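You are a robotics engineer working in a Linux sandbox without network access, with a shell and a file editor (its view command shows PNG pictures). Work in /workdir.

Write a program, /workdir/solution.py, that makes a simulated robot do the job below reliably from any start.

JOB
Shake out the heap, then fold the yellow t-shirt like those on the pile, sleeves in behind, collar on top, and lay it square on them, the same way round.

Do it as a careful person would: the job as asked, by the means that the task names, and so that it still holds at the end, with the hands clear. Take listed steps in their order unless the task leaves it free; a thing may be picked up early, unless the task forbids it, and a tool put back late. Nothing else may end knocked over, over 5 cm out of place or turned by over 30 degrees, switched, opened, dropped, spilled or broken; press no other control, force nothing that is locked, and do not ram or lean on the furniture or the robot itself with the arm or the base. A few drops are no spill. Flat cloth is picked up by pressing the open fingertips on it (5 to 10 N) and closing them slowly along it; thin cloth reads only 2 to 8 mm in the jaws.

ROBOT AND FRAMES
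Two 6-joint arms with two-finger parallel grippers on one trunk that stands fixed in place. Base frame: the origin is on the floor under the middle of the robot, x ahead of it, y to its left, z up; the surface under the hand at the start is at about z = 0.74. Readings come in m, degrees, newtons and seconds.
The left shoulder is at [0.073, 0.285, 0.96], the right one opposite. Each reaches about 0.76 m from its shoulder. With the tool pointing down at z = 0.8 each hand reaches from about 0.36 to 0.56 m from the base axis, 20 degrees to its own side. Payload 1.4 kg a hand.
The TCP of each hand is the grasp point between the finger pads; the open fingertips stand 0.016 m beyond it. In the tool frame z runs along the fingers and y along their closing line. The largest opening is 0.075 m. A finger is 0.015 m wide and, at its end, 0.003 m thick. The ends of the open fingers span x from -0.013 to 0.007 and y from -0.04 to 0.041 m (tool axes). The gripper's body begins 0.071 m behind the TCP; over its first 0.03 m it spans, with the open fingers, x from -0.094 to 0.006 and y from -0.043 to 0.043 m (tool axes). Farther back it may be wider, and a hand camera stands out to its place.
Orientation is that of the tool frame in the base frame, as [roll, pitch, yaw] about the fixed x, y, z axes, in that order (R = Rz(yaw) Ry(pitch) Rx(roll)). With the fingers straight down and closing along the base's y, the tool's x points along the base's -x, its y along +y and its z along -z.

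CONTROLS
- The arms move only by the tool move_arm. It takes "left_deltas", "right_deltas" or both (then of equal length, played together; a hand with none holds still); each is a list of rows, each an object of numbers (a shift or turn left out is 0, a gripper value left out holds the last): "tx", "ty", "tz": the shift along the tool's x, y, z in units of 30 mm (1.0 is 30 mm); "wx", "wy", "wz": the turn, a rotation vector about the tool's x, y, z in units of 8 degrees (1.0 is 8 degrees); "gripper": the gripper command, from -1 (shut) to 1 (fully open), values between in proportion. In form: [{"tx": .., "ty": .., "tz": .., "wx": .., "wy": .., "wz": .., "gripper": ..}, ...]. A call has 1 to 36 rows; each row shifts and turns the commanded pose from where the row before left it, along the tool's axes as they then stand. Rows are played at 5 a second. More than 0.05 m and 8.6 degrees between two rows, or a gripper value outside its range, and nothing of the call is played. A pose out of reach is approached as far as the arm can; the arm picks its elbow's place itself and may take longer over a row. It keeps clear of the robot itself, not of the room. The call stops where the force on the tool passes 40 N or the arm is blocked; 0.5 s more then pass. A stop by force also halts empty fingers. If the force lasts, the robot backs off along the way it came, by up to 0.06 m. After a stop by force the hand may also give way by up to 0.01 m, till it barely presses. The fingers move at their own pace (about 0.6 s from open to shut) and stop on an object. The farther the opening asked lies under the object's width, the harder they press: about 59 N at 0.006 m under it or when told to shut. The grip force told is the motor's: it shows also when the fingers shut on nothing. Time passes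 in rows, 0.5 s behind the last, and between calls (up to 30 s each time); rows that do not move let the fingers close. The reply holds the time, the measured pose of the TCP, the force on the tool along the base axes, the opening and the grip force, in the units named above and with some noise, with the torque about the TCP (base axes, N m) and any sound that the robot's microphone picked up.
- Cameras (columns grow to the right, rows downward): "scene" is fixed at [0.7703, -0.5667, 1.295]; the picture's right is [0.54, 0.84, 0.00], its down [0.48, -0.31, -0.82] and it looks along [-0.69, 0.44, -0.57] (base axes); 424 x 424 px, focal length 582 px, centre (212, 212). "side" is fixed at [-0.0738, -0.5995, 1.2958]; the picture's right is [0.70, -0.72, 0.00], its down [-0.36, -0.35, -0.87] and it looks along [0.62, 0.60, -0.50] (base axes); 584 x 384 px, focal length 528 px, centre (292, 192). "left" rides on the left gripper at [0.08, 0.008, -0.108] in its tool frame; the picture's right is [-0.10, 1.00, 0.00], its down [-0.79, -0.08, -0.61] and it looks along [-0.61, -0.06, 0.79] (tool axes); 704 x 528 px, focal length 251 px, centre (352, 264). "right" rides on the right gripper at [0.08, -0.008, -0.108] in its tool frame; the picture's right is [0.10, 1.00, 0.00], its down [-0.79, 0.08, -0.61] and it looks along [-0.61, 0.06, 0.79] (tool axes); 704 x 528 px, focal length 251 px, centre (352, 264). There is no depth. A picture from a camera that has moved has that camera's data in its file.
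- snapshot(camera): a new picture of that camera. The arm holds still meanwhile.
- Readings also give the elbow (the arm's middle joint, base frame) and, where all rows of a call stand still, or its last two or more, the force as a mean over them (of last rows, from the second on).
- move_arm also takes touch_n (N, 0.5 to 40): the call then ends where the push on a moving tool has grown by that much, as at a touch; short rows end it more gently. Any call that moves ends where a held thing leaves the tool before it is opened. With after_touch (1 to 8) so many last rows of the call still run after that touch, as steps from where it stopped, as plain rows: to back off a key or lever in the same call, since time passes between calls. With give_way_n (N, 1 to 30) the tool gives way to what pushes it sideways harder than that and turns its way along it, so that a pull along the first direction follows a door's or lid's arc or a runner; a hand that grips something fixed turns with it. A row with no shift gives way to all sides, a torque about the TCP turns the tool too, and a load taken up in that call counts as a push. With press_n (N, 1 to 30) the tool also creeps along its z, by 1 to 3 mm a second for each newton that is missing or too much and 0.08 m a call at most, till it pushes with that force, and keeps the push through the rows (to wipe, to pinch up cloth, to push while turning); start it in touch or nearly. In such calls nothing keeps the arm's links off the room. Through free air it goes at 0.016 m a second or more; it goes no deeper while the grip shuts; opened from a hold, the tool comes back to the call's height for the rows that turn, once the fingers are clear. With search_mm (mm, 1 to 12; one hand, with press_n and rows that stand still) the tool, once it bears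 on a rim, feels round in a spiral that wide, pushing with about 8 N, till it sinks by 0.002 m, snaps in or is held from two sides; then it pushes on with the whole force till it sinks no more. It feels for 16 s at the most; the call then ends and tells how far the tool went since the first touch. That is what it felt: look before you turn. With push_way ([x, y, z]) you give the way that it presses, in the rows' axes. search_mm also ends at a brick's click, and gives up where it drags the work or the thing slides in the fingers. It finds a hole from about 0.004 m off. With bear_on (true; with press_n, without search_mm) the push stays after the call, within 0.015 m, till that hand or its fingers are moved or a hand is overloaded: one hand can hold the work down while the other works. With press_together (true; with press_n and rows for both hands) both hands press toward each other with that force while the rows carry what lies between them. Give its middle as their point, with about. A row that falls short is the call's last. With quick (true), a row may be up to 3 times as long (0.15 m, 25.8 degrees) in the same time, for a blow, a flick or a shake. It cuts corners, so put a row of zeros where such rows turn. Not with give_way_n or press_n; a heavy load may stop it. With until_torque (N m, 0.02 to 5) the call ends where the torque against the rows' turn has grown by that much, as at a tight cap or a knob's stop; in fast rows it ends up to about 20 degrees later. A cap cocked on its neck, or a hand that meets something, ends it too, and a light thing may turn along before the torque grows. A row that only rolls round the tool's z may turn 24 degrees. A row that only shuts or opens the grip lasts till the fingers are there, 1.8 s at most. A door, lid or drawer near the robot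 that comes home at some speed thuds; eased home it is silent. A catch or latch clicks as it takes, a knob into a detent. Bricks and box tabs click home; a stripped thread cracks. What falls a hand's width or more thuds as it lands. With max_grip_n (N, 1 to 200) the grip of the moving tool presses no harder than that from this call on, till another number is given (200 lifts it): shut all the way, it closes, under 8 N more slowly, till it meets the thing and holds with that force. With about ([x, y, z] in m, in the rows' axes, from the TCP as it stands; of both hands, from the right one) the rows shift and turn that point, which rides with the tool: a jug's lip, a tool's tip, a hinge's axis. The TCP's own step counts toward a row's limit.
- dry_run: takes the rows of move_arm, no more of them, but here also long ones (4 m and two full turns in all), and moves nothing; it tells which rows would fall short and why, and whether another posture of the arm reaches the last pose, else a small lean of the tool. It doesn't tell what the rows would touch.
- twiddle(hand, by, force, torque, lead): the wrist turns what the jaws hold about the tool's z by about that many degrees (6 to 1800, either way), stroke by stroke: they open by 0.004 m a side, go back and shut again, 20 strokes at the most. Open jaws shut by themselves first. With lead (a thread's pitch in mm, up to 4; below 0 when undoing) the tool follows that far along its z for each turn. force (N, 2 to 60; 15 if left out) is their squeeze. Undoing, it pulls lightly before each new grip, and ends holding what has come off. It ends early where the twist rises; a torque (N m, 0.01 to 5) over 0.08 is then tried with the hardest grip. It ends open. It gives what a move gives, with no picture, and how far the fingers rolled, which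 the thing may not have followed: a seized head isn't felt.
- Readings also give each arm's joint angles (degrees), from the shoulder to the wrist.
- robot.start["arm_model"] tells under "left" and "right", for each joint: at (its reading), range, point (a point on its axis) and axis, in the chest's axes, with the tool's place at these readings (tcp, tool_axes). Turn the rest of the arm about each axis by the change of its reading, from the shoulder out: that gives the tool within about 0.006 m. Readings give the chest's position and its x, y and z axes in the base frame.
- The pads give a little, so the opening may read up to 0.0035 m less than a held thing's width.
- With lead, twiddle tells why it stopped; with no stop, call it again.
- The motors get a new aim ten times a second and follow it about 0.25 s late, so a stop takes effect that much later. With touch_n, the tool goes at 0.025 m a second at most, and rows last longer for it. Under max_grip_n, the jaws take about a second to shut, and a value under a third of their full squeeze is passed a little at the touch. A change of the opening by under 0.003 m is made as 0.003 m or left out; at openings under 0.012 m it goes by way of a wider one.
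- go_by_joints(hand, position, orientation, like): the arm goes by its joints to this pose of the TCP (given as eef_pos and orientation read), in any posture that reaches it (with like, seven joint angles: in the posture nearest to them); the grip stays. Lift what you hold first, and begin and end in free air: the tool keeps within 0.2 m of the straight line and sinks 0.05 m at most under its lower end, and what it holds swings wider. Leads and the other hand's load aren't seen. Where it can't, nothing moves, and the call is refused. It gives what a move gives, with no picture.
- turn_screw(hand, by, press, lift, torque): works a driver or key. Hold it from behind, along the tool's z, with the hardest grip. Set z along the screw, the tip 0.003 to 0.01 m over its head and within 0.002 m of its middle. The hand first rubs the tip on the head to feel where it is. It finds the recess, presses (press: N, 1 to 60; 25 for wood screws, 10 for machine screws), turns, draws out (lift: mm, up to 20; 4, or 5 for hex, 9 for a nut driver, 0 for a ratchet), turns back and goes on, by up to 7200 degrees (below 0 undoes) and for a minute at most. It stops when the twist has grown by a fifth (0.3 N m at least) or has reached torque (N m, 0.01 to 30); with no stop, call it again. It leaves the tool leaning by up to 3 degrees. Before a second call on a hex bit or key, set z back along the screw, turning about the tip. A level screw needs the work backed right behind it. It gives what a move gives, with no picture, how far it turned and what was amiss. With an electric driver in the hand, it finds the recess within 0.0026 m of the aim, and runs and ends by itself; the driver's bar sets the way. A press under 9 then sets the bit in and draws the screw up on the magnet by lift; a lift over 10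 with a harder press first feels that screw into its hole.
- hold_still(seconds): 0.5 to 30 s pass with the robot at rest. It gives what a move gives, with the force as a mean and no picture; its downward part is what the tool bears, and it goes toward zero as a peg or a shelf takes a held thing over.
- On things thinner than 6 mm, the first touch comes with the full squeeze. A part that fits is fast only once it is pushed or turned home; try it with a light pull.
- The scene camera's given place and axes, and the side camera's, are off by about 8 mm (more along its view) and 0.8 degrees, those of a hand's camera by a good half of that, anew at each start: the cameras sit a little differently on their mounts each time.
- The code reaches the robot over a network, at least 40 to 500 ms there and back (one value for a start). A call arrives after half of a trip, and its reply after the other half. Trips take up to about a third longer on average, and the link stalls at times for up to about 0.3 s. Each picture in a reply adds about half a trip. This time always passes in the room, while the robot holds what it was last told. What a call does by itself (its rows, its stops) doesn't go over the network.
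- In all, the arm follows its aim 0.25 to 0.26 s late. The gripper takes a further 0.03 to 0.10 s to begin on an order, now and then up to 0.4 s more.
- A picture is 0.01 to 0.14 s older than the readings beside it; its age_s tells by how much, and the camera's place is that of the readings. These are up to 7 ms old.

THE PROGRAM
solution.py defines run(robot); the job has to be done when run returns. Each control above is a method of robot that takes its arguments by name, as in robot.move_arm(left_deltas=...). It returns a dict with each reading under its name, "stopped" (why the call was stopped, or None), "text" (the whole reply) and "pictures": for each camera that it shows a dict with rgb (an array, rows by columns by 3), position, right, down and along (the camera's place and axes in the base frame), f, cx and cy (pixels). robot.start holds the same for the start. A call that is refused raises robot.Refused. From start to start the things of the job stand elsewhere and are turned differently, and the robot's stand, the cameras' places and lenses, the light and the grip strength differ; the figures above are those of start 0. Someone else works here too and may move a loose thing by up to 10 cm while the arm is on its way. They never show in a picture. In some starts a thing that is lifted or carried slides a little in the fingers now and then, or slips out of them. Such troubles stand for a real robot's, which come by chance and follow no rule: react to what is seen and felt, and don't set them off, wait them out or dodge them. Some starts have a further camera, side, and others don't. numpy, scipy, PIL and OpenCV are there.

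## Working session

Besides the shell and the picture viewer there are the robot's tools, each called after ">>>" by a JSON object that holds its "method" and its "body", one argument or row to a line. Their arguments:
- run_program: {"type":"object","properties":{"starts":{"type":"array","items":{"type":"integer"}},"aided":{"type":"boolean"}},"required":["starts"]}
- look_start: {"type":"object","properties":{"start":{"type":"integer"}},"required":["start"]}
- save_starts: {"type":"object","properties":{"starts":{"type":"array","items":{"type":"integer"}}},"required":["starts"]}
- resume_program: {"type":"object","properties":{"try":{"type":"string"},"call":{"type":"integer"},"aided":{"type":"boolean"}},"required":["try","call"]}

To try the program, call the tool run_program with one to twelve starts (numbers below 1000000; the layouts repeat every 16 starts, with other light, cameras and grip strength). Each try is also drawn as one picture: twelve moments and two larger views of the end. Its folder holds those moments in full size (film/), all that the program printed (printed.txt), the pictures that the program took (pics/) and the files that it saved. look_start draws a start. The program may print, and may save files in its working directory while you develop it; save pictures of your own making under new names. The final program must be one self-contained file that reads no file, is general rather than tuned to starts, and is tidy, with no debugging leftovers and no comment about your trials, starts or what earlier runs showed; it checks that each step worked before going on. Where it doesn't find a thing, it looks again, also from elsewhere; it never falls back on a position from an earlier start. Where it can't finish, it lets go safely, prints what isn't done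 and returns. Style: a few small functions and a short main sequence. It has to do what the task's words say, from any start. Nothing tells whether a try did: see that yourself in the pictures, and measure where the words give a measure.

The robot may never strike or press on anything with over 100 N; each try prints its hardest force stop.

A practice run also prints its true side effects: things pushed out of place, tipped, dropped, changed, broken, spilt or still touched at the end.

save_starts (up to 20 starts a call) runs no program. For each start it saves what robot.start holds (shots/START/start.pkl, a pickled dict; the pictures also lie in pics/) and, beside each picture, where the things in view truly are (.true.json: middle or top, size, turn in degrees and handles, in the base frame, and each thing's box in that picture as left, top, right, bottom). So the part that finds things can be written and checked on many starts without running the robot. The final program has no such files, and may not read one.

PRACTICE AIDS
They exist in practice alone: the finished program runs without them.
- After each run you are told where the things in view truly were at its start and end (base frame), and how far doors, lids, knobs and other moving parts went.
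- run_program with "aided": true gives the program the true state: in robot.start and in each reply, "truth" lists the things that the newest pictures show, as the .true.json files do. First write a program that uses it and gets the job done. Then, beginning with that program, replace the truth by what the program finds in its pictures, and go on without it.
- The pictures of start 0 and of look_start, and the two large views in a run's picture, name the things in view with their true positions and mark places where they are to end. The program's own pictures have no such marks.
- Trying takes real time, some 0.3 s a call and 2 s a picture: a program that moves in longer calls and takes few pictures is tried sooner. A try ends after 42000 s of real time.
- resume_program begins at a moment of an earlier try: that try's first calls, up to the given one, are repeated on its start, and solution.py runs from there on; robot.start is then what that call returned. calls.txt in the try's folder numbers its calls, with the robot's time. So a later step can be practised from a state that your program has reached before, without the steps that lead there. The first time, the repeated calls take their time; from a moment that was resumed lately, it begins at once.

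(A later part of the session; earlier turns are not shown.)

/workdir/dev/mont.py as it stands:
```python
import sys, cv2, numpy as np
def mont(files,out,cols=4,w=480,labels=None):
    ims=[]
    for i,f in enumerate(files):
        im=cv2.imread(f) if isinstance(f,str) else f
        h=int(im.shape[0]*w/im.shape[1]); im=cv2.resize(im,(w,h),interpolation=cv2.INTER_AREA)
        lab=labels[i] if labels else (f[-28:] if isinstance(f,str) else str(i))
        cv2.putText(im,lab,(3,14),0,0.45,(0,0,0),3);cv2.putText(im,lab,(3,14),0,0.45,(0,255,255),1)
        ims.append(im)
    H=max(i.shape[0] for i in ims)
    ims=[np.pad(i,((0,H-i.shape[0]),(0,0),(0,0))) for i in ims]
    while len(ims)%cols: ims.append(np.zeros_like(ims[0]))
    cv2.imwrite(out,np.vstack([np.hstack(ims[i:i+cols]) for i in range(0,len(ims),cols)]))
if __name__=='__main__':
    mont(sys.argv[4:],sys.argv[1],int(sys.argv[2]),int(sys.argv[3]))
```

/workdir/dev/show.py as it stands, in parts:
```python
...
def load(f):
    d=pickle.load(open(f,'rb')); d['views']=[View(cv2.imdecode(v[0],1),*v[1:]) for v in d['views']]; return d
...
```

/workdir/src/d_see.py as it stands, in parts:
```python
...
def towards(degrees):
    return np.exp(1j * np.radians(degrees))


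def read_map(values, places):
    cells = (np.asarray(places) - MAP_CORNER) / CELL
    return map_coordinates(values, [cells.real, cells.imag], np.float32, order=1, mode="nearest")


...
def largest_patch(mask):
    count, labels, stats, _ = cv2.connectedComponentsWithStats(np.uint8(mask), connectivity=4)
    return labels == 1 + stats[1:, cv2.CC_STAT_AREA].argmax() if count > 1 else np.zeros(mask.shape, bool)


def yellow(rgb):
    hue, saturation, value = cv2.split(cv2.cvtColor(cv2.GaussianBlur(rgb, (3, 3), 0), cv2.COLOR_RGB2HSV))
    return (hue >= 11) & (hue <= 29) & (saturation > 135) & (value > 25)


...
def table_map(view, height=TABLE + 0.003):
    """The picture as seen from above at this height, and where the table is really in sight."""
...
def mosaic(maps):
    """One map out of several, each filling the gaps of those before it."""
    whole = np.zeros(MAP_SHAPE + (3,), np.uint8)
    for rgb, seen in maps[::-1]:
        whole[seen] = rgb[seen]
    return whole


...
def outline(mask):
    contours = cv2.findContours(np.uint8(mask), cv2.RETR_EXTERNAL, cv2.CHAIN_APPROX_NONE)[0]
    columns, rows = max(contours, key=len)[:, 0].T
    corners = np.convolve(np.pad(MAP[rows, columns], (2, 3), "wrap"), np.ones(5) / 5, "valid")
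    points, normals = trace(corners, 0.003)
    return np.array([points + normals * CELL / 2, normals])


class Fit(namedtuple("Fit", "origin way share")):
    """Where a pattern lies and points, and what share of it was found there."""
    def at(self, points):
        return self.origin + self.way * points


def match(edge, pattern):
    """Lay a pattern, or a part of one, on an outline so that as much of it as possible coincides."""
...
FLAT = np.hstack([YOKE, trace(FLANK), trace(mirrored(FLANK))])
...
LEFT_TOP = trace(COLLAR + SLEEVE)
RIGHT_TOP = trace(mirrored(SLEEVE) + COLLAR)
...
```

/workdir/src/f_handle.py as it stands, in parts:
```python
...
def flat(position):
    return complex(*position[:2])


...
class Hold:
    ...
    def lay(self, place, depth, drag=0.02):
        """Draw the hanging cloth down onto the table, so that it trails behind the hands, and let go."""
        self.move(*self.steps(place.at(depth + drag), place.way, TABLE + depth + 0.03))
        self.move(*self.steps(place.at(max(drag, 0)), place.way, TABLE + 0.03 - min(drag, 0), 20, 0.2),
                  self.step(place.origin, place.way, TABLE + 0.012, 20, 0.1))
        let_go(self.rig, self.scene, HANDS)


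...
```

```bash
cd /workdir && cat src/g_job.py dev/dbg.py dev/exp3.py dev/dry.py
```

```text
# ---------------------------------------------------------------- the steps of the job

def corner(mask, score, inset=0.015):
    """A place just inside the cloth's edge where the score is highest."""
    points = MAP[mask]
    tip = points[score(points).argmax()]
    return tip + inset * unit(points[abs(points - tip) < 0.04].mean() - tip)


def trailing_end(rig, hand, way):
    view = rig.see(hand)
    DUMP(rig, 'tip', [view])
    rgb, seen = table_map(view)
    return corner(largest_patch(yellow(rgb) & seen), lambda points: (points / way).real)


def spread_place(scene):
    return best_place(scene, [0.25j, -0.25j, 0.32 - 0.17j, 0.32 + 0.17j], 0.29, 0.44, 0.29 + 0.12j, 10)


def spread(hold, place):
    hold.stretch(0.6)
    shake(hold.rig, HANDS)
    hold.lay(place, 0.31, -0.03)


def shake_out(rig, scene):
    """Hang the shirt from a corner, take its lowest point twice over, and spread it between the hands."""
    place = spread_place(scene)
    y = place.origin.imag + 0.17
    thin = 1 - cv2.blur(np.float32(scene.shirt), (41, 41)) - 20 * scene.crowding
    rig.move({"left": [0.27, y + 0.1, 1.0, 5, 0, 30]})
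    pinch(rig, scene, {"right": corner(scene.shirt, lambda points: read_map(thin, points))})
    rig.move({"right": [0.37, y - 0.1, 1.41, 80, 0, 0], "speed": 0.4}, quick=True)
    shake(rig, ["right"])
    rig.move({"right": [0.36, y, TABLE + 0.52, 60, 0, 0]},
             {"right": [0.34, y - 0.33, TABLE + 0.2, 30, 0, 0], "left": [0.27, y + 0.04, 0.985, 5, 0, 30]})
    pinch(rig, scene, {"left": trailing_end(rig, "left", 1j)})
    rig.move({"right_opening": 0.075, "rows": 1}, {"right": [0.25, -0.58, 1.0, 10, 0, 0], **raised({"left": rig.pose["left"]}, 0.15)})
    rig.move({"left": [0.32, -0.2, 1.41, 85, 0, 0], "speed": 0.4}, quick=True)
    shake(rig, ["left"])
    rig.move({"left": [0.32, -0.3, TABLE + 0.53, 75, 0, 0]}, {"left": [0.34, -0.02, TABLE + 0.27, 45, 0, 0]},
             {"right": [0.26, -0.36, 0.985, 5, 0, 0]})
    ways = pinch(rig, scene, {"right": trailing_end(rig, "right", -1j)})
    hold = Hold(rig, scene, {**ways, "left": unit(flat(rig.true_tool("left")[1][:, 1]))})
    hold.span = 0.38
    hold.move(raised({"right": rig.pose["right"]}, 0.1), hold.step(place.at(0.17), place.way, TABLE + 0.46))
    spread(hold, place)


def on_cloth(scene, place):
    inner = MAP[cv2.erode(np.uint8(scene.shirt), disc(0.022)) > 0]
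    return inner[abs(inner - place).argmin()]


def spread_by_sleeves(rig, scene, top, side):
    """With one sleeve and the collar lying flat, take that sleeve's end and the other shoulder."""
    cuff = np.linspace(SLEEVE_END, CUFF_END, 6) - 0.005 - 0.016j
    cuff = top.at(cuff.real + 1j * side * cuff.imag)
    far = np.maximum(abs(cuff - flat(SHOULDER["left" if side * top.way.real > 0 else "right"])), 0.595)
    ends = [cuff[far.argmin()], top.at(SHOULDER_END.real - 0.015 - 1j * side * SHOULDER_END.imag)]
    left, right = sorted((on_cloth(scene, end) for end in ends), key=lambda end: -(end / towards(20)).imag)
    place = spread_place(scene)
    hold = take(rig, scene, left, right)
    hold.lift(place.at(0.17), place.way, TABLE + 0.5)
    spread(hold, place)


def lay_flat(rig, scene, hem):
    """Take both corners of the hem and lay the shirt out with its collar away from the robot."""
    inside = HEM_END + 0.008 - 0.017j
    left, right = sorted(hem.at(np.array([inside, inside.conjugate()])), key=lambda end: -(end / towards(20)).imag)
    shape = [0.155j, -0.155j, 0.22 - 0.17j, 0.3 - 0.245j, 0.43 - 0.19j, 0.43 + 0.19j, 0.3 + 0.245j, 0.22 + 0.17j]
    place = best_place(scene, shape, 0.43, 0.285, 0.2 + 0.135j, 5)
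    hold = take(rig, scene, left, right, left - right)
    hold.span += 0.008
    hold.lift(place.at(0.2), place.way, TABLE + 0.56)
    shake(rig, HANDS)
    hold.lay(place, 0.41)


def fold_in_half(rig, scene, shirt):
    """Lift the shirt by its middle and lay it down doubled, the collar's half on top."""
    place = best_place(scene, HALVED[0] + HALF_LENGTH, 0.25, 0.27, 0.02 - 0.09j, -30)
    hold = take(rig, scene, shirt.at(-HALF_LENGTH + 0.135j), shirt.at(-HALF_LENGTH - 0.135j), shirt.way, place.way / shirt.way)
    hold.span += 0.005
    hold.lift(hold.middle, hold.way, TABLE + HALF_LENGTH + 0.04)
    DUMP(rig, 'halfhang', fixed=True)
    hold.lay(place, HALF_LENGTH - 0.01, 0.03)


def fold_onto_pile(rig, scene, shirt, closing):
    """Lift the doubled shirt by its right fold line and drape it on the pile, so that both sides go under."""
    pile, edge, along = scene.pile, FOLDED_WIDTH / 2, -0.12
    hold = take(rig, scene, shirt.at(along - 0.075 - 1j * edge), shirt.at(along + 0.075 - 1j * edge), closing, pile.way / shirt.way)
    hold.span += 0.004
    across = 1j * pile.way
    hold.lift(hold.middle + 0.05 * hold.way, hold.way, TABLE + 0.3)
    hold.move(*hold.steps(pile.at(along - 0.085j), across, PILE_TOP + 0.355))
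    rig.wait(0.8)
    DUMP(rig, 'sidehang', fixed=True)
    hold.move(*hold.steps(pile.at(along + 1j * (edge + 0.02)), across, PILE_TOP + 0.16, 0, 0.15))
    DUMP(rig, 'turn', fixed=True)
    hold.move(hold.step(pile.at(along + 1j * (edge - 0.025)), across, PILE_TOP + 0.16, 0, 0.12),
              *hold.steps(pile.at(along - 1j * (edge - 0.02)), across, PILE_TOP + 0.035, 25, 0.12),
              hold.step(pile.at(along - 1j * edge), across, PILE_TOP + 0.018, 25, 0.06))
    DUMP(rig, 'down', fixed=True)
    let_go(rig, scene, HANDS)


# ================= dev only
import pickle, time, traceback, os
LOGF = open('log.txt', 'w', buffering=1); T0 = time.time(); DUMPN = [0]; TRUTH = [None]; RIG = [None]; CALLF = open('calls.pkl', 'wb')
np.set_printoptions(precision=3, suppress=True, linewidth=170)
def LOG(rig, *a): print(('%6.1f %5.0f ' % (rig.reading['t'], time.time() - T0) + ' '.join(map(str, a))).replace('np.float64', ''), file=LOGF)
def tshirt(r):
    for t in r.get('truth') or []:
        if t['name'].startswith('yellow'): return t
class Spy:
    def __init__(s, robot): s.r = robot; s.n = 0
    def __getattr__(s, k):
        v = getattr(s.r, k)
        if k in ('start', 'Refused'): return v
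        def f(**kw):
            out = v(**kw); s.n += 1; TRUTH[0] = tshirt(out) or TRUTH[0]
            if k != 'snapshot':
                pickle.dump((s.n, k, kw, {a: b for a, b in out.items() if a != 'pictures'}, dict(RIG[0].command), dict(RIG[0].pose)), CALLF); CALLF.flush()
            return out
        return f
def DUMP(rig, tag, views=(), fixed=False):
    DUMPN[0] += 1; name = 'd%02d_%s' % (DUMPN[0], tag); ims = []
    if fixed:
        s = rig.robot.snapshot(camera='scene'); cv2.imwrite(name + '.jpg', s['pictures']['scene']['rgb'][..., ::-1])
    t = TRUTH[0]
    if views: pickle.dump(dict(views=[(cv2.imencode('.png', v.rgb)[1],) + tuple(v[1:]) for v in views], truth=t, errors=rig.errors, mount=rig.mount, pose=rig.pose), open(name + '.pkl', 'wb'))
    LOG(rig, name, 'call', rig.robot.n, *(('open', t['lies_open'], 'own', t['own_corners'], 'neck', t['neck'], 'top', t['top_z']) if t else ()))

def main(rig):
    k = int(rig.robot.start['pictures']['right']['rgb'][::7, ::7].sum()) % 2
    LOG(rig, 'variant', k, 'cal', calibrate(rig))
    scene = Scene(); last = None; trail = []
    while True:
        scene.look(rig); DUMP(rig, 'after_%s' % last, scene.views)
        if last == 'pile' or rig.reading['t'] > 350: break
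        edge = outline(scene.shirt); fits = {n: match(edge, globals()[n]) for n in ('HALVED', 'FLAT', 'HEM', 'LEFT_TOP', 'RIGHT_TOP')}
        LOG(rig, {n: (np.round(f.origin, 2).item(), round(np.angle(f.way, deg=True)), round(f.share, 2)) for n, f in fits.items()}, 'pile', np.round(scene.pile.origin, 3), round(np.angle(scene.pile.way, deg=True)))
        try:
            if trail[-2:] == [last, last] and last != 'shake!':
                last = 'shake'; shake_out(rig, scene)
            elif last in ('half', 'pile!') and fits['HALVED'].share > 0.7:
                last = 'pile'; fold_onto_pile(rig, scene, fits['HALVED'], fits['HALVED'].way * (1j if k else 1))
            elif fits['FLAT'].share > 0.72 and fits['FLAT'].way.real > 0.6:
                last = 'half'; fold_in_half(rig, scene, fits['FLAT'])
            elif fits['HEM'].share > 0.85:
                last = 'flat'; lay_flat(rig, scene, fits['HEM'])
            elif max(fits['LEFT_TOP'].share, fits['RIGHT_TOP'].share) > 0.77:
                side = 1 if fits['LEFT_TOP'].share > fits['RIGHT_TOP'].share else -1
                last = 'sleeves'; spread_by_sleeves(rig, scene, fits['LEFT_TOP' if side > 0 else 'RIGHT_TOP'], side)
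            else:
                last = 'shake'; shake_out(rig, scene)
        except Interrupted as e:
            LOG(rig, 'INTERRUPTED', e); last += '!'
            if trail[-2:] == ['shake!'] * 2: break
            if min(rig.opening.values()) < 0.01: let_go(rig, scene, HANDS)
        trail.append(last)
    print(k, ' '.join(trail))
def run(robot):
    rig = RIG[0] = Rig(Spy(robot))
    try: main(rig)
    except Exception as e:
        LOG(rig, traceback.format_exc()); print(repr(e)[:150])
"""Chain the ops on a kinematic stand-in (no cloth) in saved scenes; report strain along all rows."""
import pickle,sys,os,glob,time,numpy as np
from scipy.spatial.transform import Rotation as Rot
os.makedirs('/tmp/dry',exist_ok=True); os.chdir('/tmp/dry')
exec(compile(open('/workdir/solution.py').read(),'solution.py','exec'))
def load(f):
    d=pickle.load(open(f,'rb')); return [View(cv2.imdecode(v[0],1),*v[1:]) for v in d['views']]
class R:
    class Refused(Exception): pass
    def __init__(s,st): s.start=st; s.r=dict(st); s.n=0; s.worst=(0,); s.rows=[]
    def move_arm(s,quick=False,**kw):
        r=dict(s.r); s.n+=1
        for i in range(len(kw['left_deltas'])):
            J={}
            for h in HANDS:
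                w=kw[h+'_deltas'][i]; p=np.array(r[h+'_eef_pos']); A=Rot.from_euler('xyz',r[h+'_orientation'],degrees=True).as_matrix()
                t=np.array([w['tx'],w['ty'],w['tz']])*.03; o=np.array([w['wx'],w['wy'],w['wz']])*8; k=3 if quick else 1
                assert np.linalg.norm(t)<=.05*k and np.linalg.norm(o)<=8.6*k
                p=p+A@t; A=A@Rot.from_rotvec(o,degrees=True).as_matrix(); P=pose_of(h,p+A@TCP_TO_TIP,A); J[h]=joints_for(h,P); s.rows.append((h,P))
                r[h+'_eef_pos']=list(p); r[h+'_orientation']=list(Rot.from_matrix(A).as_euler('xyz',degrees=True)); r[h+'_gripper_width']=max(.003,(w['gripper']+1)*.0375)
            e=strain(scene,J); j=int(e.argmax())
            if e[j]>s.worst[0]: s.worst=(round(float(e[j]),3),('arm%d-%d'%divmod(j,14) if j<196 else 'trunk%d-%d'%divmod(j-196,8) if j<212 else 'room%d-%d'%divmod(j-212,7) if j<226 else 'joint%d'%(j-226)),'call',s.n,s.rows[-2][1].round(2).tolist(),s.rows[-1][1].round(2).tolist())
        span=np.linalg.norm(np.subtract(r['left_eef_pos'],r['right_eef_pos'])); r['right_wrist_force']=[0,10.*(span>.46),0]
        r['text']=''; r['t']+=.2*len(kw['left_deltas'])+.7; s.r=r; return r
    def hold_still(s,seconds): return s.r
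    def snapshot(s,camera): return dict(pictures={camera:s.start['pictures'][camera]})
DUMP=lambda *a,**k:None
places=[]; _bp=best_place
def best_place(*a):
    p=_bp(*a); places.append(p); c=(p.at(np.array(a[1]))-MAP_CORNER)/CELL; cv2.polylines(IM[-1],[np.int32(np.c_[c.imag,c.real])],True,{10:(255,0,0),5:(0,0,255)}.get(a[-1],(0,150,0)),2); return p
IM=[]
def trailing_end(rig,hand,way): return flat(rig.pose['right' if hand=='left' else 'left'])+way*.25
verbose='-v' in sys.argv
for s in [a for a in sys.argv[1:] if a[0]!='-'] or (0,1,2,3,4,5,6,7,8,10,11,14):
    robot=R(pickle.load(open(f'/workdir/shots/{s}/start.pkl','rb'))); rig=Rig(robot); scene=Scene()
    v=load(f'/workdir/runs/004_start{s}/d02_heap.pkl')[::-1]+load(f'/workdir/runs/004_start{s}/d01_pile.pkl'); scene.update(v); scene.update=lambda v:None
    on_cloth=lambda scene,p:p; IM.append(scene.rgb[...,::-1].copy())
    def op(name,f):
        scene.look(rig); w=robot.worst if robot.worst[0]>.008 else ''; robot.worst=(0,); robot.n=0; t=rig.reading['t']; c=time.process_time(); n=len(places)
        try: f(); e=''
        except Interrupted as x: e=repr(x)
        p=places[-1]
        if e or w or robot.worst[0]>.008 or '-a' in sys.argv: print(s,name,'sim %.0f cpu %.1f'%(rig.reading['t']-t,time.process_time()-c),'' if len(places)==n else 'place %s %d cost %.3f'%(np.round(p.origin,2),np.angle(p.way,deg=1),p.share**.5),robot.worst if robot.worst[0]>.008 else robot.worst[0],e,w and ('LOOK',w)); robot.worst=(0,)
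    op('shake',lambda:shake_out(rig,scene)); P=places[-1]
    if verbose:
        op('sleeveL',lambda:spread_by_sleeves(rig,scene,Fit(P.at(.2-.14j),P.way*towards(-43),1),1))
        op('sleeveR',lambda:spread_by_sleeves(rig,scene,Fit(P.at(.17+.16j),P.way*towards(50),1),-1))
    op('flat',lambda:lay_flat(rig,scene,Fit(P.at(.3-.42),-P.way,1))); P=places[-1]
    op('half',lambda:fold_in_half(rig,scene,Fit(P.at(.41),P.way,1))); P=places[-1]
    for c in (1,1j): op('pile',lambda:fold_onto_pile(rig,scene,Fit(P.at(.22),P.way,1),P.way*c))

sys.path.insert(0,'/workdir/dev'); from mont import mont
mont([i[40:390,60:560][::-1,::-1].copy() for i in IM],'/workdir/dev/m1.png',4,400)
```

```bash
cd /workdir && cat dev/show.py dev/brief.sh dev/hires.py && ls runs/009_start0 && dev/brief.sh 009 && python3 dev/show.py dev/m1.png 4 400 $(ls runs/009_start*/d*_after_flat.pkl) $(ls runs/009_start*/d*_after_half.pkl)
```

```text
import sys,glob,pickle,time; sys.path.insert(0,'/workdir/dev')
from mont import mont
exec(''.join(open(f).read() for f in sorted(glob.glob('/workdir/src/[a-d]_*.py'))))
np.set_printoptions(precision=3, suppress=True, linewidth=170)
def load(f):
    d=pickle.load(open(f,'rb')); d['views']=[View(cv2.imdecode(v[0],1),*v[1:]) for v in d['views']]; return d
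def mos(f,z=TABLE+.003):
    d=load(f); vs=d['views'][::-1] if '/004_' in f else d['views']; return mosaic([table_map(v,z) for v in vs])
def px(p): c=(p-MAP_CORNER)/CELL; return int(round(c.imag)),int(round(c.real))
def draw(im,pts,col,r=0):
    for p in np.atleast_1d(pts): cv2.circle(im,px(p),r,col,-1 if r<2 else 1)
def cut(im,crop=(40,370,60,520)): return im[crop[0]:crop[1],crop[2]:crop[3]][::-1,::-1].copy()
def top(f,crop=(40,370,60,520),marks=True):
    out=mos(f)[...,::-1].copy(); d=pickle.load(open(f,'rb')); t=d.get('truth')
    if t and marks:
        for p,c in zip(t['own_corners']+[t['neck']],[(255,0,0),(255,200,0),(0,0,255),(255,0,255),(0,160,0)]): draw(out,complex(*p[:2]),c,3)
    return cut(out,crop)
if __name__=='__main__':
    fs=sys.argv[4:]; mont([top(f) if f.endswith('pkl') else f for f in fs],sys.argv[1],int(sys.argv[2]),int(sys.argv[3]),[f.split('/')[-2][9:]+' '+f.split('/')[-1][:-4] for f in fs])
#!/bin/sh
for d in /workdir/runs/$1_start*; do echo "== ${d##*start}"; grep -E "INTERR|Interrupted:|shut|strained|after_" $d/log.txt | sed -E 's/^ *([0-9]+)\.[0-9] +[0-9]+ /\1 /; s/ call .*//; s/the commanded pose is now the measured one//; s/the cloth is not in the fingers/EMPTY/; s/INTERRUPTED/!!/; s/out of reach, approached as far as the arm can: //; s/d[0-9]+_after_/>/; s/\(.left., /L/; s/\(.right., /R/; s/shut \[//; s/\)\]//; s/\), / /; s/0\.00([0-9])/\1./g' | cut -c1-130 | tr -s ' ' | awk '{printf "%s | ", $0} END {print ""}'; done
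import sys; sys.path.insert(0,'/workdir/dev')
from show import *
def hires(v,x0,x1,y0,y1,res=0.0008,z=0.743,grid=True):
    X,Y=np.meshgrid(np.arange(x1,x0,-res),np.arange(y1,y0,-res),indexing='ij'); P=(np.dstack([X,Y,0*X+z])-v.place)@v.axes
    im=cv2.remap(v.rgb,np.float32(v.f*P[...,:2]/P[...,2:]+v.centre),None,cv2.INTER_CUBIC)[...,::-1].copy()
    if grid:
        for x in np.arange(0,0.8,0.05):
            for y in np.arange(-0.8,0.4,0.05): cv2.circle(im,(int((y1-y)/res),int((x1-x)/res)),1,(255,0,0),-1)
    return im
if __name__=='__main__':
    ims=[hires(load(f'runs/004_start{s}/d08_diag.pkl')['views'][1],0.15,0.56,y-0.56,y) for s,y in((0,-0.08),(7,-0.06),(5,-0.1),(3,-0.1))]
    cv2.imwrite('dev/m1.png',np.vstack([np.hstack([i[:512,:700] for i in ims[:2]]),np.hstack([i[:512,:700] for i in ims[2:]])]))
calls.pkl
calls.txt
d01_after_None.pkl
d02_tip.pkl
d03_tip.pkl
d04_after_shake.pkl
d05_after_sleeves.pkl
d06_after_sleeves!.pkl
d07_after_shake!.pkl
d08_after_shake!.pkl
film
film.png
log.txt
pics
printed.txt
solution.py
== 0
32 >None | 44 R3.8 | 59 L3.5 | 76 R4.1 | 110 >shake | 118 L2.4 R1.9 | 149 >sleeves | 159 L0.0 R1.9 | 159 !! EMPTY | 173 >sleeves! | 183 !! right hand row 24 (row 24: the arm would meet the other arm; short by 0.011 m and 5.0 degrees) | 196 >shake! | 206 !! right hand row 24 (row 24: the arm would meet the other arm; short by 0.013 m and 5.0 degrees) | 219 >shake! | 229 !! right hand row 24 (row 24: the arm would meet the other arm; short by 0.013 m and 5.0 degrees) | 
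== 1
34 >None | 48 R3.8 | 63 L4. | 80 R3.8 | 112 >shake | 121 L2.7 R2.3 | 155 >sleeves | 166 L4. R2.5 | 196 >flat | 214 L2. R2.2 | 238 >half | 238 strained False [0.28 -0.266j 0.407-0.345j] 0.728 222 3.9 [ 13.88 18.051 -13.308 0.511 -0.644 -0.041] | 238 !! out of reach | 253 >pile! | 253 strained False [0.279-0.266j 0.406-0.346j] 0.728 222 3.8 [ 13.025 18.871 -11.951 2.501 -1.097 -0.201] | 253 !! out of reach | 268 >pile! | 281 R3.4 | 296 L4. | 313 R3.2 | 346 >shake | 352 !! left hand row 21 (row 21: the arm would meet the robot's body; short by 0.035 m and 2.0 degrees) | 364 >sleeves! | 
== 10
42 >None | 56 R4. | 72 L3. | 92 R2. | 131 >shake | 144 R4. | 160 L2.6 | 179 R3. | 218 >shake | 230 R4.6 | 247 L2.6 | 266 R4. | 305 >shake | 310 strained False [0.177+9.j] 0.728 205 8.1 [-11.399 1.049 -7.109] | 310 !! out of reach | 323 >shake! | 333 L4.3 R3.3 | 370 >sleeves | 
== 11
32 >None | 44 R3.5 | 59 L3.8 | 75 R3.5 | 109 >shake | 117 L3.5 R4.2 | 150 >sleeves | 160 L4.2 R4.8 | 189 >flat | 201 L2.9 R3.8 | 225 >half | 234 L1. R1.9 | 245 !! left hand row 8 (row 8: the arm would meet the other arm; short by 0.013 m and 2.0 degrees) | <run_path>.Interrupted: left hand row 8 (row 8: the arm would meet the other arm; short by 0.013 m and 2.0 degrees) | <run_path>.Interrupted: right hand row 6 (row 6: the arm would meet the other arm; short by 0.014 m and 0.0 degrees) | 
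== 14
31 >None | 43 R4.1 | 58 L3.4 | 75 R4.1 | 108 >shake | 116 L3.4 R3.7 | 148 >sleeves | 157 L2.7 R3.1 | 187 >flat | 197 L1.7 R2.7 | 216 >half | 227 L2.4 R2. | 230 !! EMPTY | 245 >pile! | 258 R2. | 273 L3.4 | 290 R1.7 | 325 >shake | 335 !! right hand row 23 (row 23: the arm would meet the other arm; short by 8. m and 4.0 degrees) | 347 >shake! | 357 !! right hand row 22 (row 22: the arm would meet the other arm; short by 5. m and 2.0 degrees) | 369 >shake! | 
== 2
33 >None | 46 R5. | 62 L2.9 | 81 R5. | 116 >shake | 124 L3.6 R4.4 | 158 >sleeves | 167 L2.3 R2.7 | 198 >flat | 198 strained False [0.46-0.054j 0.5 -0.422j] 0.728 213 1.6 [-0.127 -0.624 1.488 0. -0. 0. ] | 207 L1.3 R2.3 | 243 >sleeves | 254 L2.1 R3.6 | 284 >flat | 288 strained False [0.195-0.134j] 0.728 205 5.6 [ 2.913 11.573 31.363] | 288 !! out of reach | 301 >shake! | 305 strained False [0.197-0.134j] 0.728 207 3.6 [-20.407 39.659 111.863] | 305 !! out of reach | 317 >shake! | 322 strained False [0.197-0.134j] 0.728 207 3.6 [-20.396 39.661 111.862] | 322 !! out of reach | 
== 3
37 >None | 50 R2.3 | 55 !! right hand row 3 (row 3: the arm can't take that pose from this posture; short by 3. m and 0.0 degrees) | 76 >shake! | 90 R4.1 | 105 L4.8 | 123 R4.4 | 157 >shake | 166 L1.2 R4.1 | 200 >sleeves | 211 !! right hand row 26 (row 26: the arm would meet the other arm; short by 0.01 m and 5.0 degrees) | 225 >shake! | 236 !! right hand row 26 (row 26: the arm would meet the other arm; short by 0.016 m and 8.0 degrees) | 250 >shake! | 261 !! right hand row 24 (row 24: the arm would meet the other arm; short by 5. m and 2.0 degrees) | 
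== 4
29 >None | 42 R4.9 | 56 L3.6 | 72 R3.4 | 108 >shake | 115 L3.4 R3.9 | 149 >sleeves | 158 L3.1 R2.9 | 187 >flat | 199 R3.1 | 204 !! right hand row 7 (row 7: the arm can't take that pose from this posture; short by 5. m and 0.0 degrees) | 224 >shake! | 233 !! right hand row 24 (row 24: the arm would meet the other arm; short by 0.039 m and 0.0 degrees) | 246 >shake! | 255 !! right hand row 24 (row 24: the arm would meet the other arm; short by 0.037 m and 0.0 degrees) | 
== 5
32 >None | 43 R5.1 | 58 L4.1 | 75 R4.3 | 109 >shake | 117 L2.4 R4.9 | 149 >sleeves | 157 L3. R1.9 | 186 >flat | 195 L1.6 R1.9 | 215 >half | 225 L4.6 R4.9 | 255 >pile | 
== 6
31 >None | 44 R2.2 | 57 L4.6 | 75 R4. | 105 >shake | 115 L0.0 R4. | 115 !! EMPTY | 130 >flat! | 140 L3.9 R3.7 | 170 >flat | 182 L3.2 R2.5 | 206 >half | 216 L3.2 R1.8 | 227 !! left hand row 4 (row 4: the arm would meet the other arm; short by 0.017 m and 5.0 degrees) | 244 >pile! | 248 strained False [0.448+0.225j] 0.728 86 7.2 [-0.936 6.203 9.274] | 248 !! out of reach | 260 >shake! | 264 strained False [0.45+0.226j] 0.728 86 7.2 [-1.607 3.257 5.246] | 264 !! out of reach | 276 >shake! | 280 strained False [0.45+0.226j] 0.728 86 7.3 [-1.545 3.323 5.023] | 280 !! out of reach | 
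== 7
37 >None | 50 R4.1 | 65 L4.3 | 84 R2.9 | 119 >shake | 128 L1.9 R1.5 | 164 >sleeves | 174 L2.7 R2. | 205 >flat | 215 L1.9 R3.7 | 235 >half | 244 L2.6 R2. | 273 >pile | 
== 8
31 >None | 44 R3.8 | 59 L4. | 76 R4.3 | 109 >shake | 118 L2.6 R4.9 | 150 >sleeves | 160 !! right hand row 23 (row 23: the arm would meet the other arm; short by 0.017 m and 6.0 degrees) | 172 >shake! | 182 !! right hand row 23 (row 23: the arm would meet the other arm; short by 0.019 m and 7.0 degrees) | 195 >shake! | 204 !! right hand row 23 (row 23: the arm would meet the other arm; short by 0.018 m and 7.0 degrees) | 
```

View /workdir/dev/m1.png

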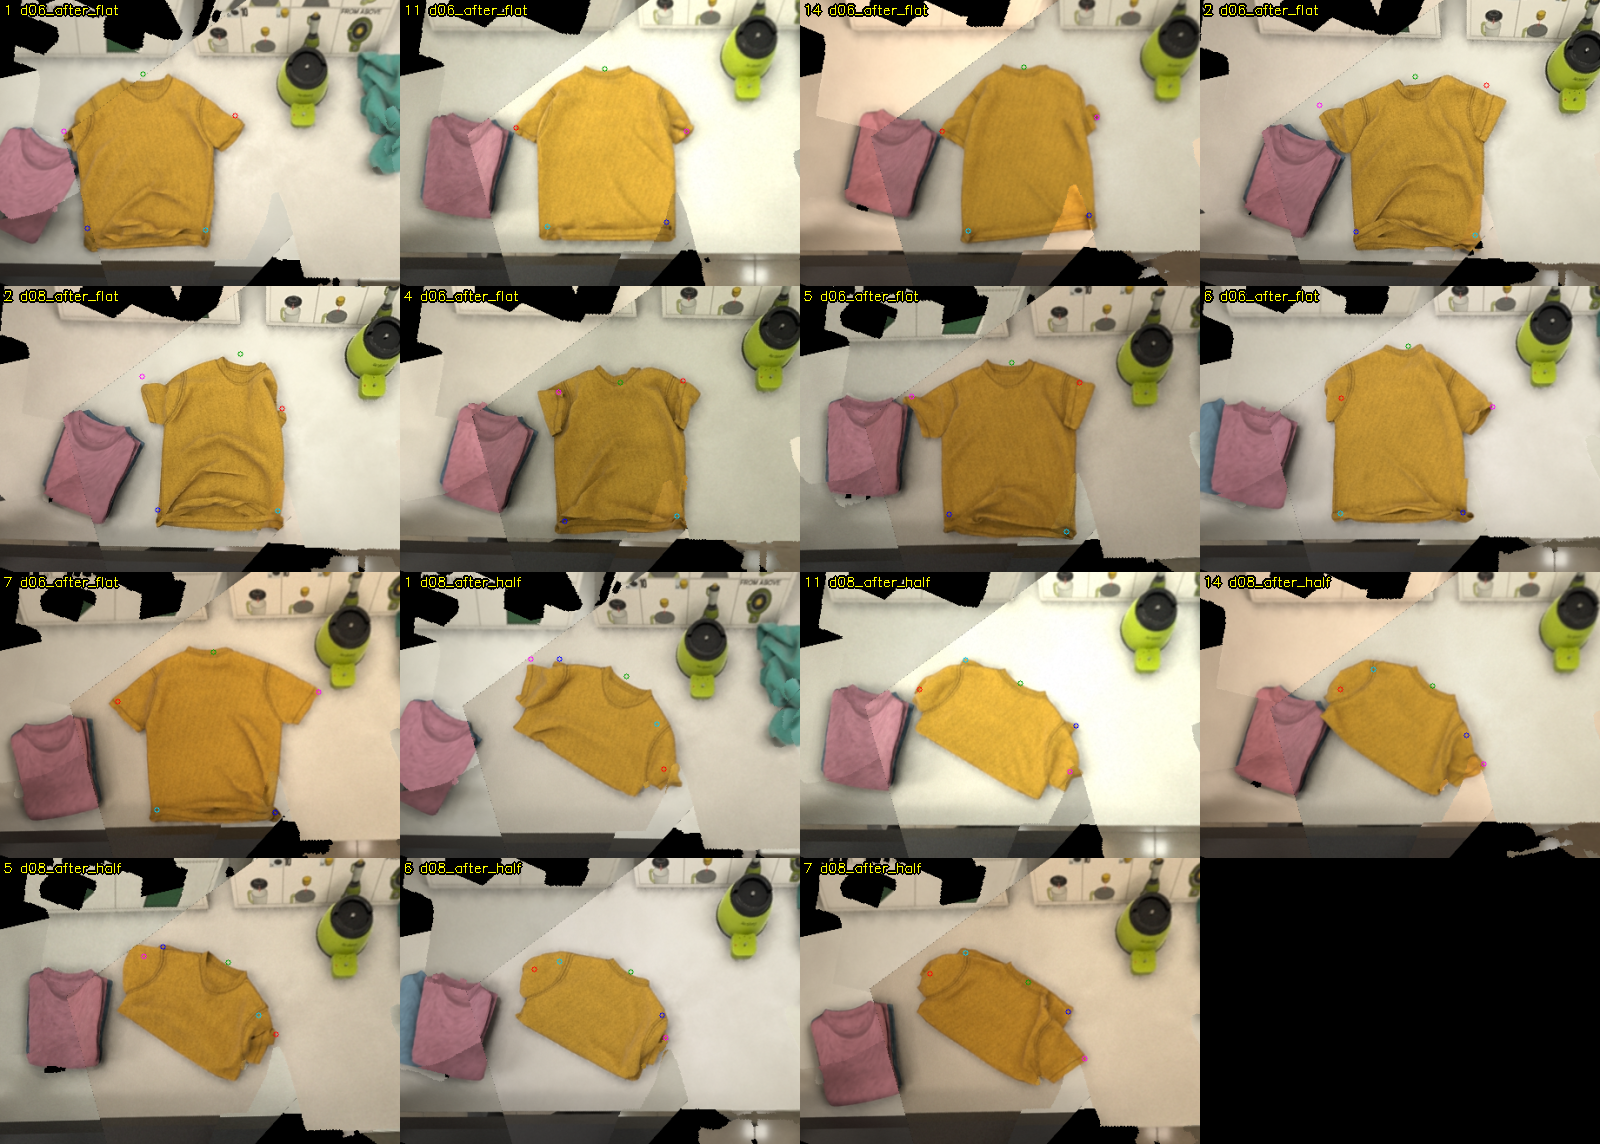

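View /workdir/start0/pics/000_scene.png

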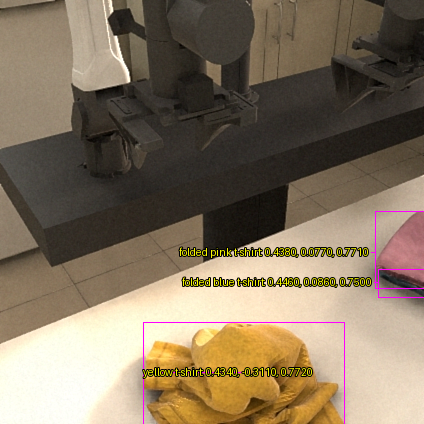

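```bash
cd /workdir
cat > dev/face.py <<'EOF'
import sys; sys.path.insert(0,'/workdir/dev')
from show import *
def patch(v,fit,res=0.001):
    A,U=np.meshgrid(np.arange(0.02,-0.1,-res),np.arange(0.09,-0.09,-res),indexing='ij'); p=fit.at(A+1j*U)
    P=(np.dstack([p.real,p.imag,0*A+0.746])-v.place)@v.axes
    return cv2.remap(v.rgb,np.float32(v.f*P[...,:2]/P[...,2:]+v.centre),None,cv2.INTER_CUBIC)
if __name__=='__main__':
    fs=sorted(glob.glob('runs/009_start*/d*_after_shake.pkl'))+sorted(glob.glob('runs/009_start*/d*_after_flat.pkl'))+sorted(glob.glob('runs/005_start*/d*_after_shake.pkl'))+sorted(glob.glob('runs/005_start*/d*_after_flat.pkl'))
    ims=[];names=[];S=[]
    for f in fs:
        d=load(f); rgb=mosaic([table_map(v) for v in d['views']]); e=outline(largest_patch(yellow(rgb)))
        fit=max((match(e,p) for p in ((FLAT,) if 'flat' in f else (LEFT_TOP,RIGHT_TOP))),key=lambda f:f.share)
        if fit.share<(0.6 if 'flat' in f else 0.75): continue
        S.append((f,fit.origin,fit.way,fit.share))
        ims.append(np.vstack([patch(v,fit)[...,::-1] for v in d['views'][:2]])); names.append(f[6:8]+'/'+f.split('/')[1][9:]+' '+f.split('/')[2][1:3]+f[-6:-4]+' %.2f'%fit.share)
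    pickle.dump(S,open('dev/faces.pkl','wb'))
    mont(ims,'dev/m1.png',9,180,names)
EOF
python3 dev/face.py
```

```text
(no output)
```

View /workdir/dev/m1.png

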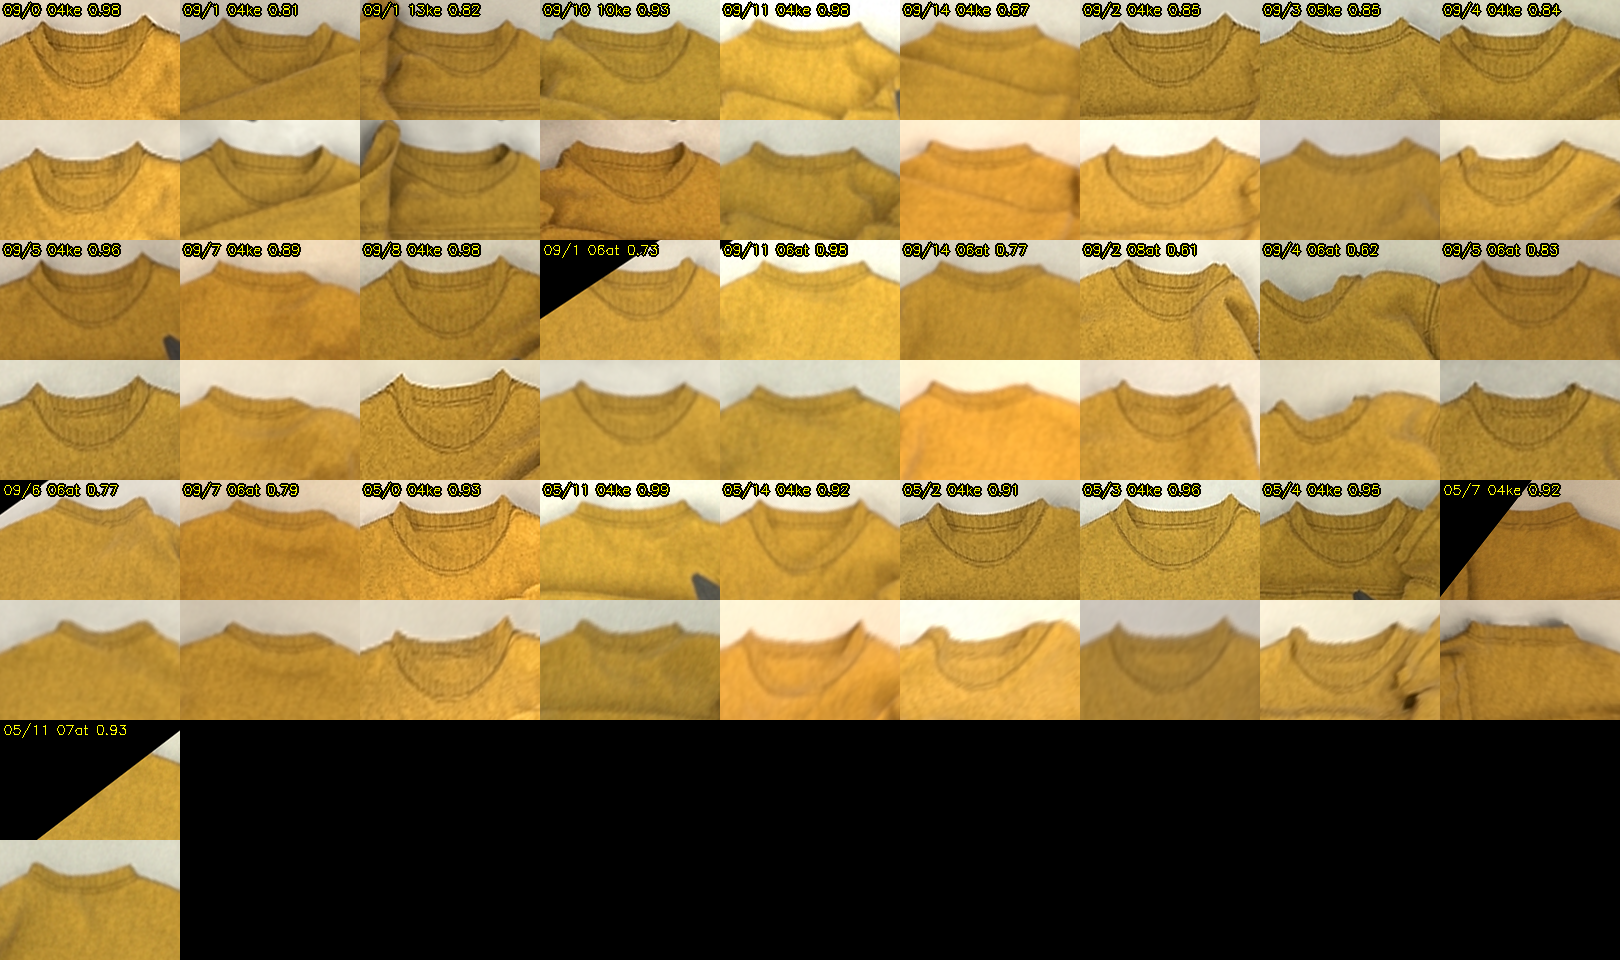

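```bash
cd /workdir && cat > dev/face2.py <<'EOF'
import sys; sys.path.insert(0,'/workdir/dev')
from show import *
def neckline(rgb, fit):
    light = np.log(cv2.GaussianBlur(np.float32(rgb[..., :2]).sum(2), (0, 0), 0.6) + 8)
    u = np.linspace(-0.046, 0.046, 48)
    arc, outward = -0.065 + 15 * u ** 2 + 1j * u, (-1 + 30j * u) / abs(-1 + 30j * u)
    shifts = (np.arange(-0.012, 0.0121, 0.001)[:, None] + 1j * np.arange(-0.01, 0.0101, 0.002)).reshape(-1, 1)
    best = 0
    for k in (0.85,1,1.15):
      for t in (-6,0,6):
        a=(-0.065+15*k*u**2+1j*u+0.05)*towards(t)-0.05
        inner, on, outer = (read_map(light, fit.at(a + shifts + d * outward)).reshape(len(shifts), 6, -1).mean(2) for d in (-0.005, 0, 0.005))
        best=max(best,np.sort((inner + outer) / 2 - on, axis=1)[:, 1].max())
    return best
for f,o,w,s in pickle.load(open('dev/faces.pkl','rb')):
    d=load(f); ms=[table_map(v) for v in d['views']]; fit=Fit(o,w,s)
    t=d['truth']; oc=[complex(*p[:2]) for p in t['own_corners']]; side=[round(((p-o)/w).imag,2) for p in oc[2:]]
    print(f[5:-4], side, [round(float(neckline(m[0],fit))*100,1) for m in ms[:2]], round(float(neckline(mosaic(ms),fit))*100,1))
EOF
python3 dev/face2.py
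```

```text
009_start0/d04_after_shake [np.float64(-0.21), np.float64(0.24)] [6.9, 6.7] 6.9
009_start1/d04_after_shake [np.float64(-0.23), np.float64(0.2)] [9.6, 9.2] 9.6
009_start1/d13_after_shake [np.float64(-0.25), np.float64(0.04)] [3.5, 3.5] 3.5
009_start10/d10_after_shake [np.float64(-0.25), np.float64(0.17)] [6.3, 6.0] 6.3
009_start11/d04_after_shake [np.float64(0.24), np.float64(-0.16)] [0.4, 0.5] 0.4
009_start14/d04_after_shake [np.float64(0.24), np.float64(-0.18)] [2.3, 1.7] 2.3
009_start2/d04_after_shake [np.float64(-0.15), np.float64(0.24)] [8.1, 6.7] 8.1
009_start3/d05_after_shake [np.float64(0.22), np.float64(-0.18)] [0.8, 0.5] 0.8
009_start4/d04_after_shake [np.float64(-0.17), np.float64(0.24)] [2.2, 1.6] 2.2
009_start5/d04_after_shake [np.float64(-0.19), np.float64(0.24)] [7.4, 8.1] 7.4
009_start7/d04_after_shake [np.float64(0.23), np.float64(-0.18)] [1.0, 1.0] 1.0
009_start8/d04_after_shake [np.float64(-0.2), np.float64(0.24)] [8.2, 10.0] 8.2
009_start1/d06_after_flat [np.float64(-0.2), np.float64(0.19)] [6.5, 6.5] 6.5
009_start11/d06_after_flat [np.float64(0.21), np.float64(-0.19)] [0.7, 0.6] 0.7
009_start14/d06_after_flat [np.float64(0.19), np.float64(-0.16)] [0.4, 0.4] 0.4
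009_start2/d08_after_flat [np.float64(-0.1), np.float64(0.22)] [8.3, 6.2] 8.3
009_start4/d06_after_flat [np.float64(-0.11), np.float64(0.17)] [1.2, 0.7] 1.2
009_start5/d06_after_flat [np.float64(-0.16), np.float64(0.22)] [7.7, 8.3] 7.7
009_start6/d06_after_flat [np.float64(0.13), np.float64(-0.21)] [0.8, 0.5] 0.8
009_start7/d06_after_flat [np.float64(0.21), np.float64(-0.25)] [1.3, 1.0] 1.3
005_start0/d04_after_shake [np.float64(-0.21), np.float64(0.23)] [8.3, 5.7] 8.3
005_start11/d04_after_shake [np.float64(0.24), np.float64(-0.16)] [0.9, 1.5] 0.9
005_start14/d04_after_shake [np.float64(-0.14), np.float64(0.23)] [6.2, 2.6] 6.2
005_start2/d04_after_shake [np.float64(-0.15), np.float64(0.25)] [9.5, 5.0] 9.5
005_start3/d04_after_shake [np.float64(-0.2), np.float64(0.25)] [8.3, 4.8] 8.3
005_start4/d04_after_shake [np.float64(-0.11), np.float64(0.24)] [7.9, 5.8] 7.9
005_start7/d04_after_shake [np.float64(0.07), np.float64(-0.24)] [1.0, 0.6] 0.9
005_start11/d07_after_flat [np.float64(0.2), np.float64(-0.2)] [0.2, 0.6] 0.8
```

```bash
cd /workdir && cat > dev/face2.py <<'EOF'
import sys; sys.path.insert(0,'/workdir/dev')
from show import *
def neckline(rgb, fit, mode):
    light = np.log(cv2.GaussianBlur(np.float32(rgb[..., :2]).sum(2), (0, 0), 0.6) + 8)
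    u = np.linspace(-0.046, 0.046, 48)
    arc, outward = -0.065 + 15 * u ** 2 + 1j * u, (-1 + 30j * u) / abs(-1 + 30j * u)
    shifts = (np.arange(-0.012, 0.0121, 0.001)[:, None] + 1j * np.arange(-0.02, 0.0201, 0.002)).reshape(-1, 1)
    best=0
    for t in ((0,) if mode<2 else (-8,0,8)):
        a=(arc+0.05)*towards(t)-0.05
        inner, on, outer = (read_map(light, fit.at(a + shifts + d * outward)).reshape(len(shifts), 6, -1).mean(2) for d in (-0.005, 0, 0.005))
        best=max(best,np.sort(((inner + outer) / 2 if mode%2==0 else np.minimum(inner,outer)) - on, axis=1)[:, 1].max())
    return best
R=[]
for f,o,w,s in pickle.load(open('dev/faces.pkl','rb')):
    d=load(f); ms=[table_map(v) for v in d['views']]; fit=Fit(o,w,s)
    t=d['truth']; oc=[complex(*p[:2]) for p in t['own_corners']]; front=((oc[2]-o)/w).imag<0
    R.append([front]+[max(neckline(m[0],fit,k) for m in ms[:2])*100 for k in range(4)])
R=np.array(R)
for k in range(4): print(k,'front',np.sort(R[R[:,0]>0,k+1]).round(1),'back',np.sort(R[R[:,0]==0,k+1]).round(1))
EOF
python3 dev/face2.py
```

```text
0 front [1.2 4.  4.1 4.2 4.7 4.8 5.  5.6 5.7 6.  6.  6.  6.1 6.4 7.4 8.3 9.6] back [0.4 0.6 0.7 0.7 0.7 0.8 0.8 0.9 1.3 1.7 1.7]
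1 front [0.2 1.4 1.6 1.9 2.1 2.6 3.1 3.2 3.4 3.5 3.6 4.7 4.7 4.9 5.4 5.9 6.3] back [0.  0.  0.  0.  0.  0.  0.  0.1 0.2 0.6 1.5]
2 front [3.3 4.5 4.8 5.  5.  5.2 5.7 5.7 6.  6.  6.  6.1 6.4 6.7 7.4 8.3 9.6] back [0.5 0.7 0.7 0.7 1.  1.  1.1 1.1 1.3 1.7 2. ]
3 front [0.2 1.9 3.2 3.2 3.7 3.9 4.3 4.5 4.7 4.7 4.9 5.  5.2 5.4 5.7 5.9 6.3] back [0.  0.  0.  0.  0.  0.2 0.3 0.6 0.6 0.9 1.5]
```

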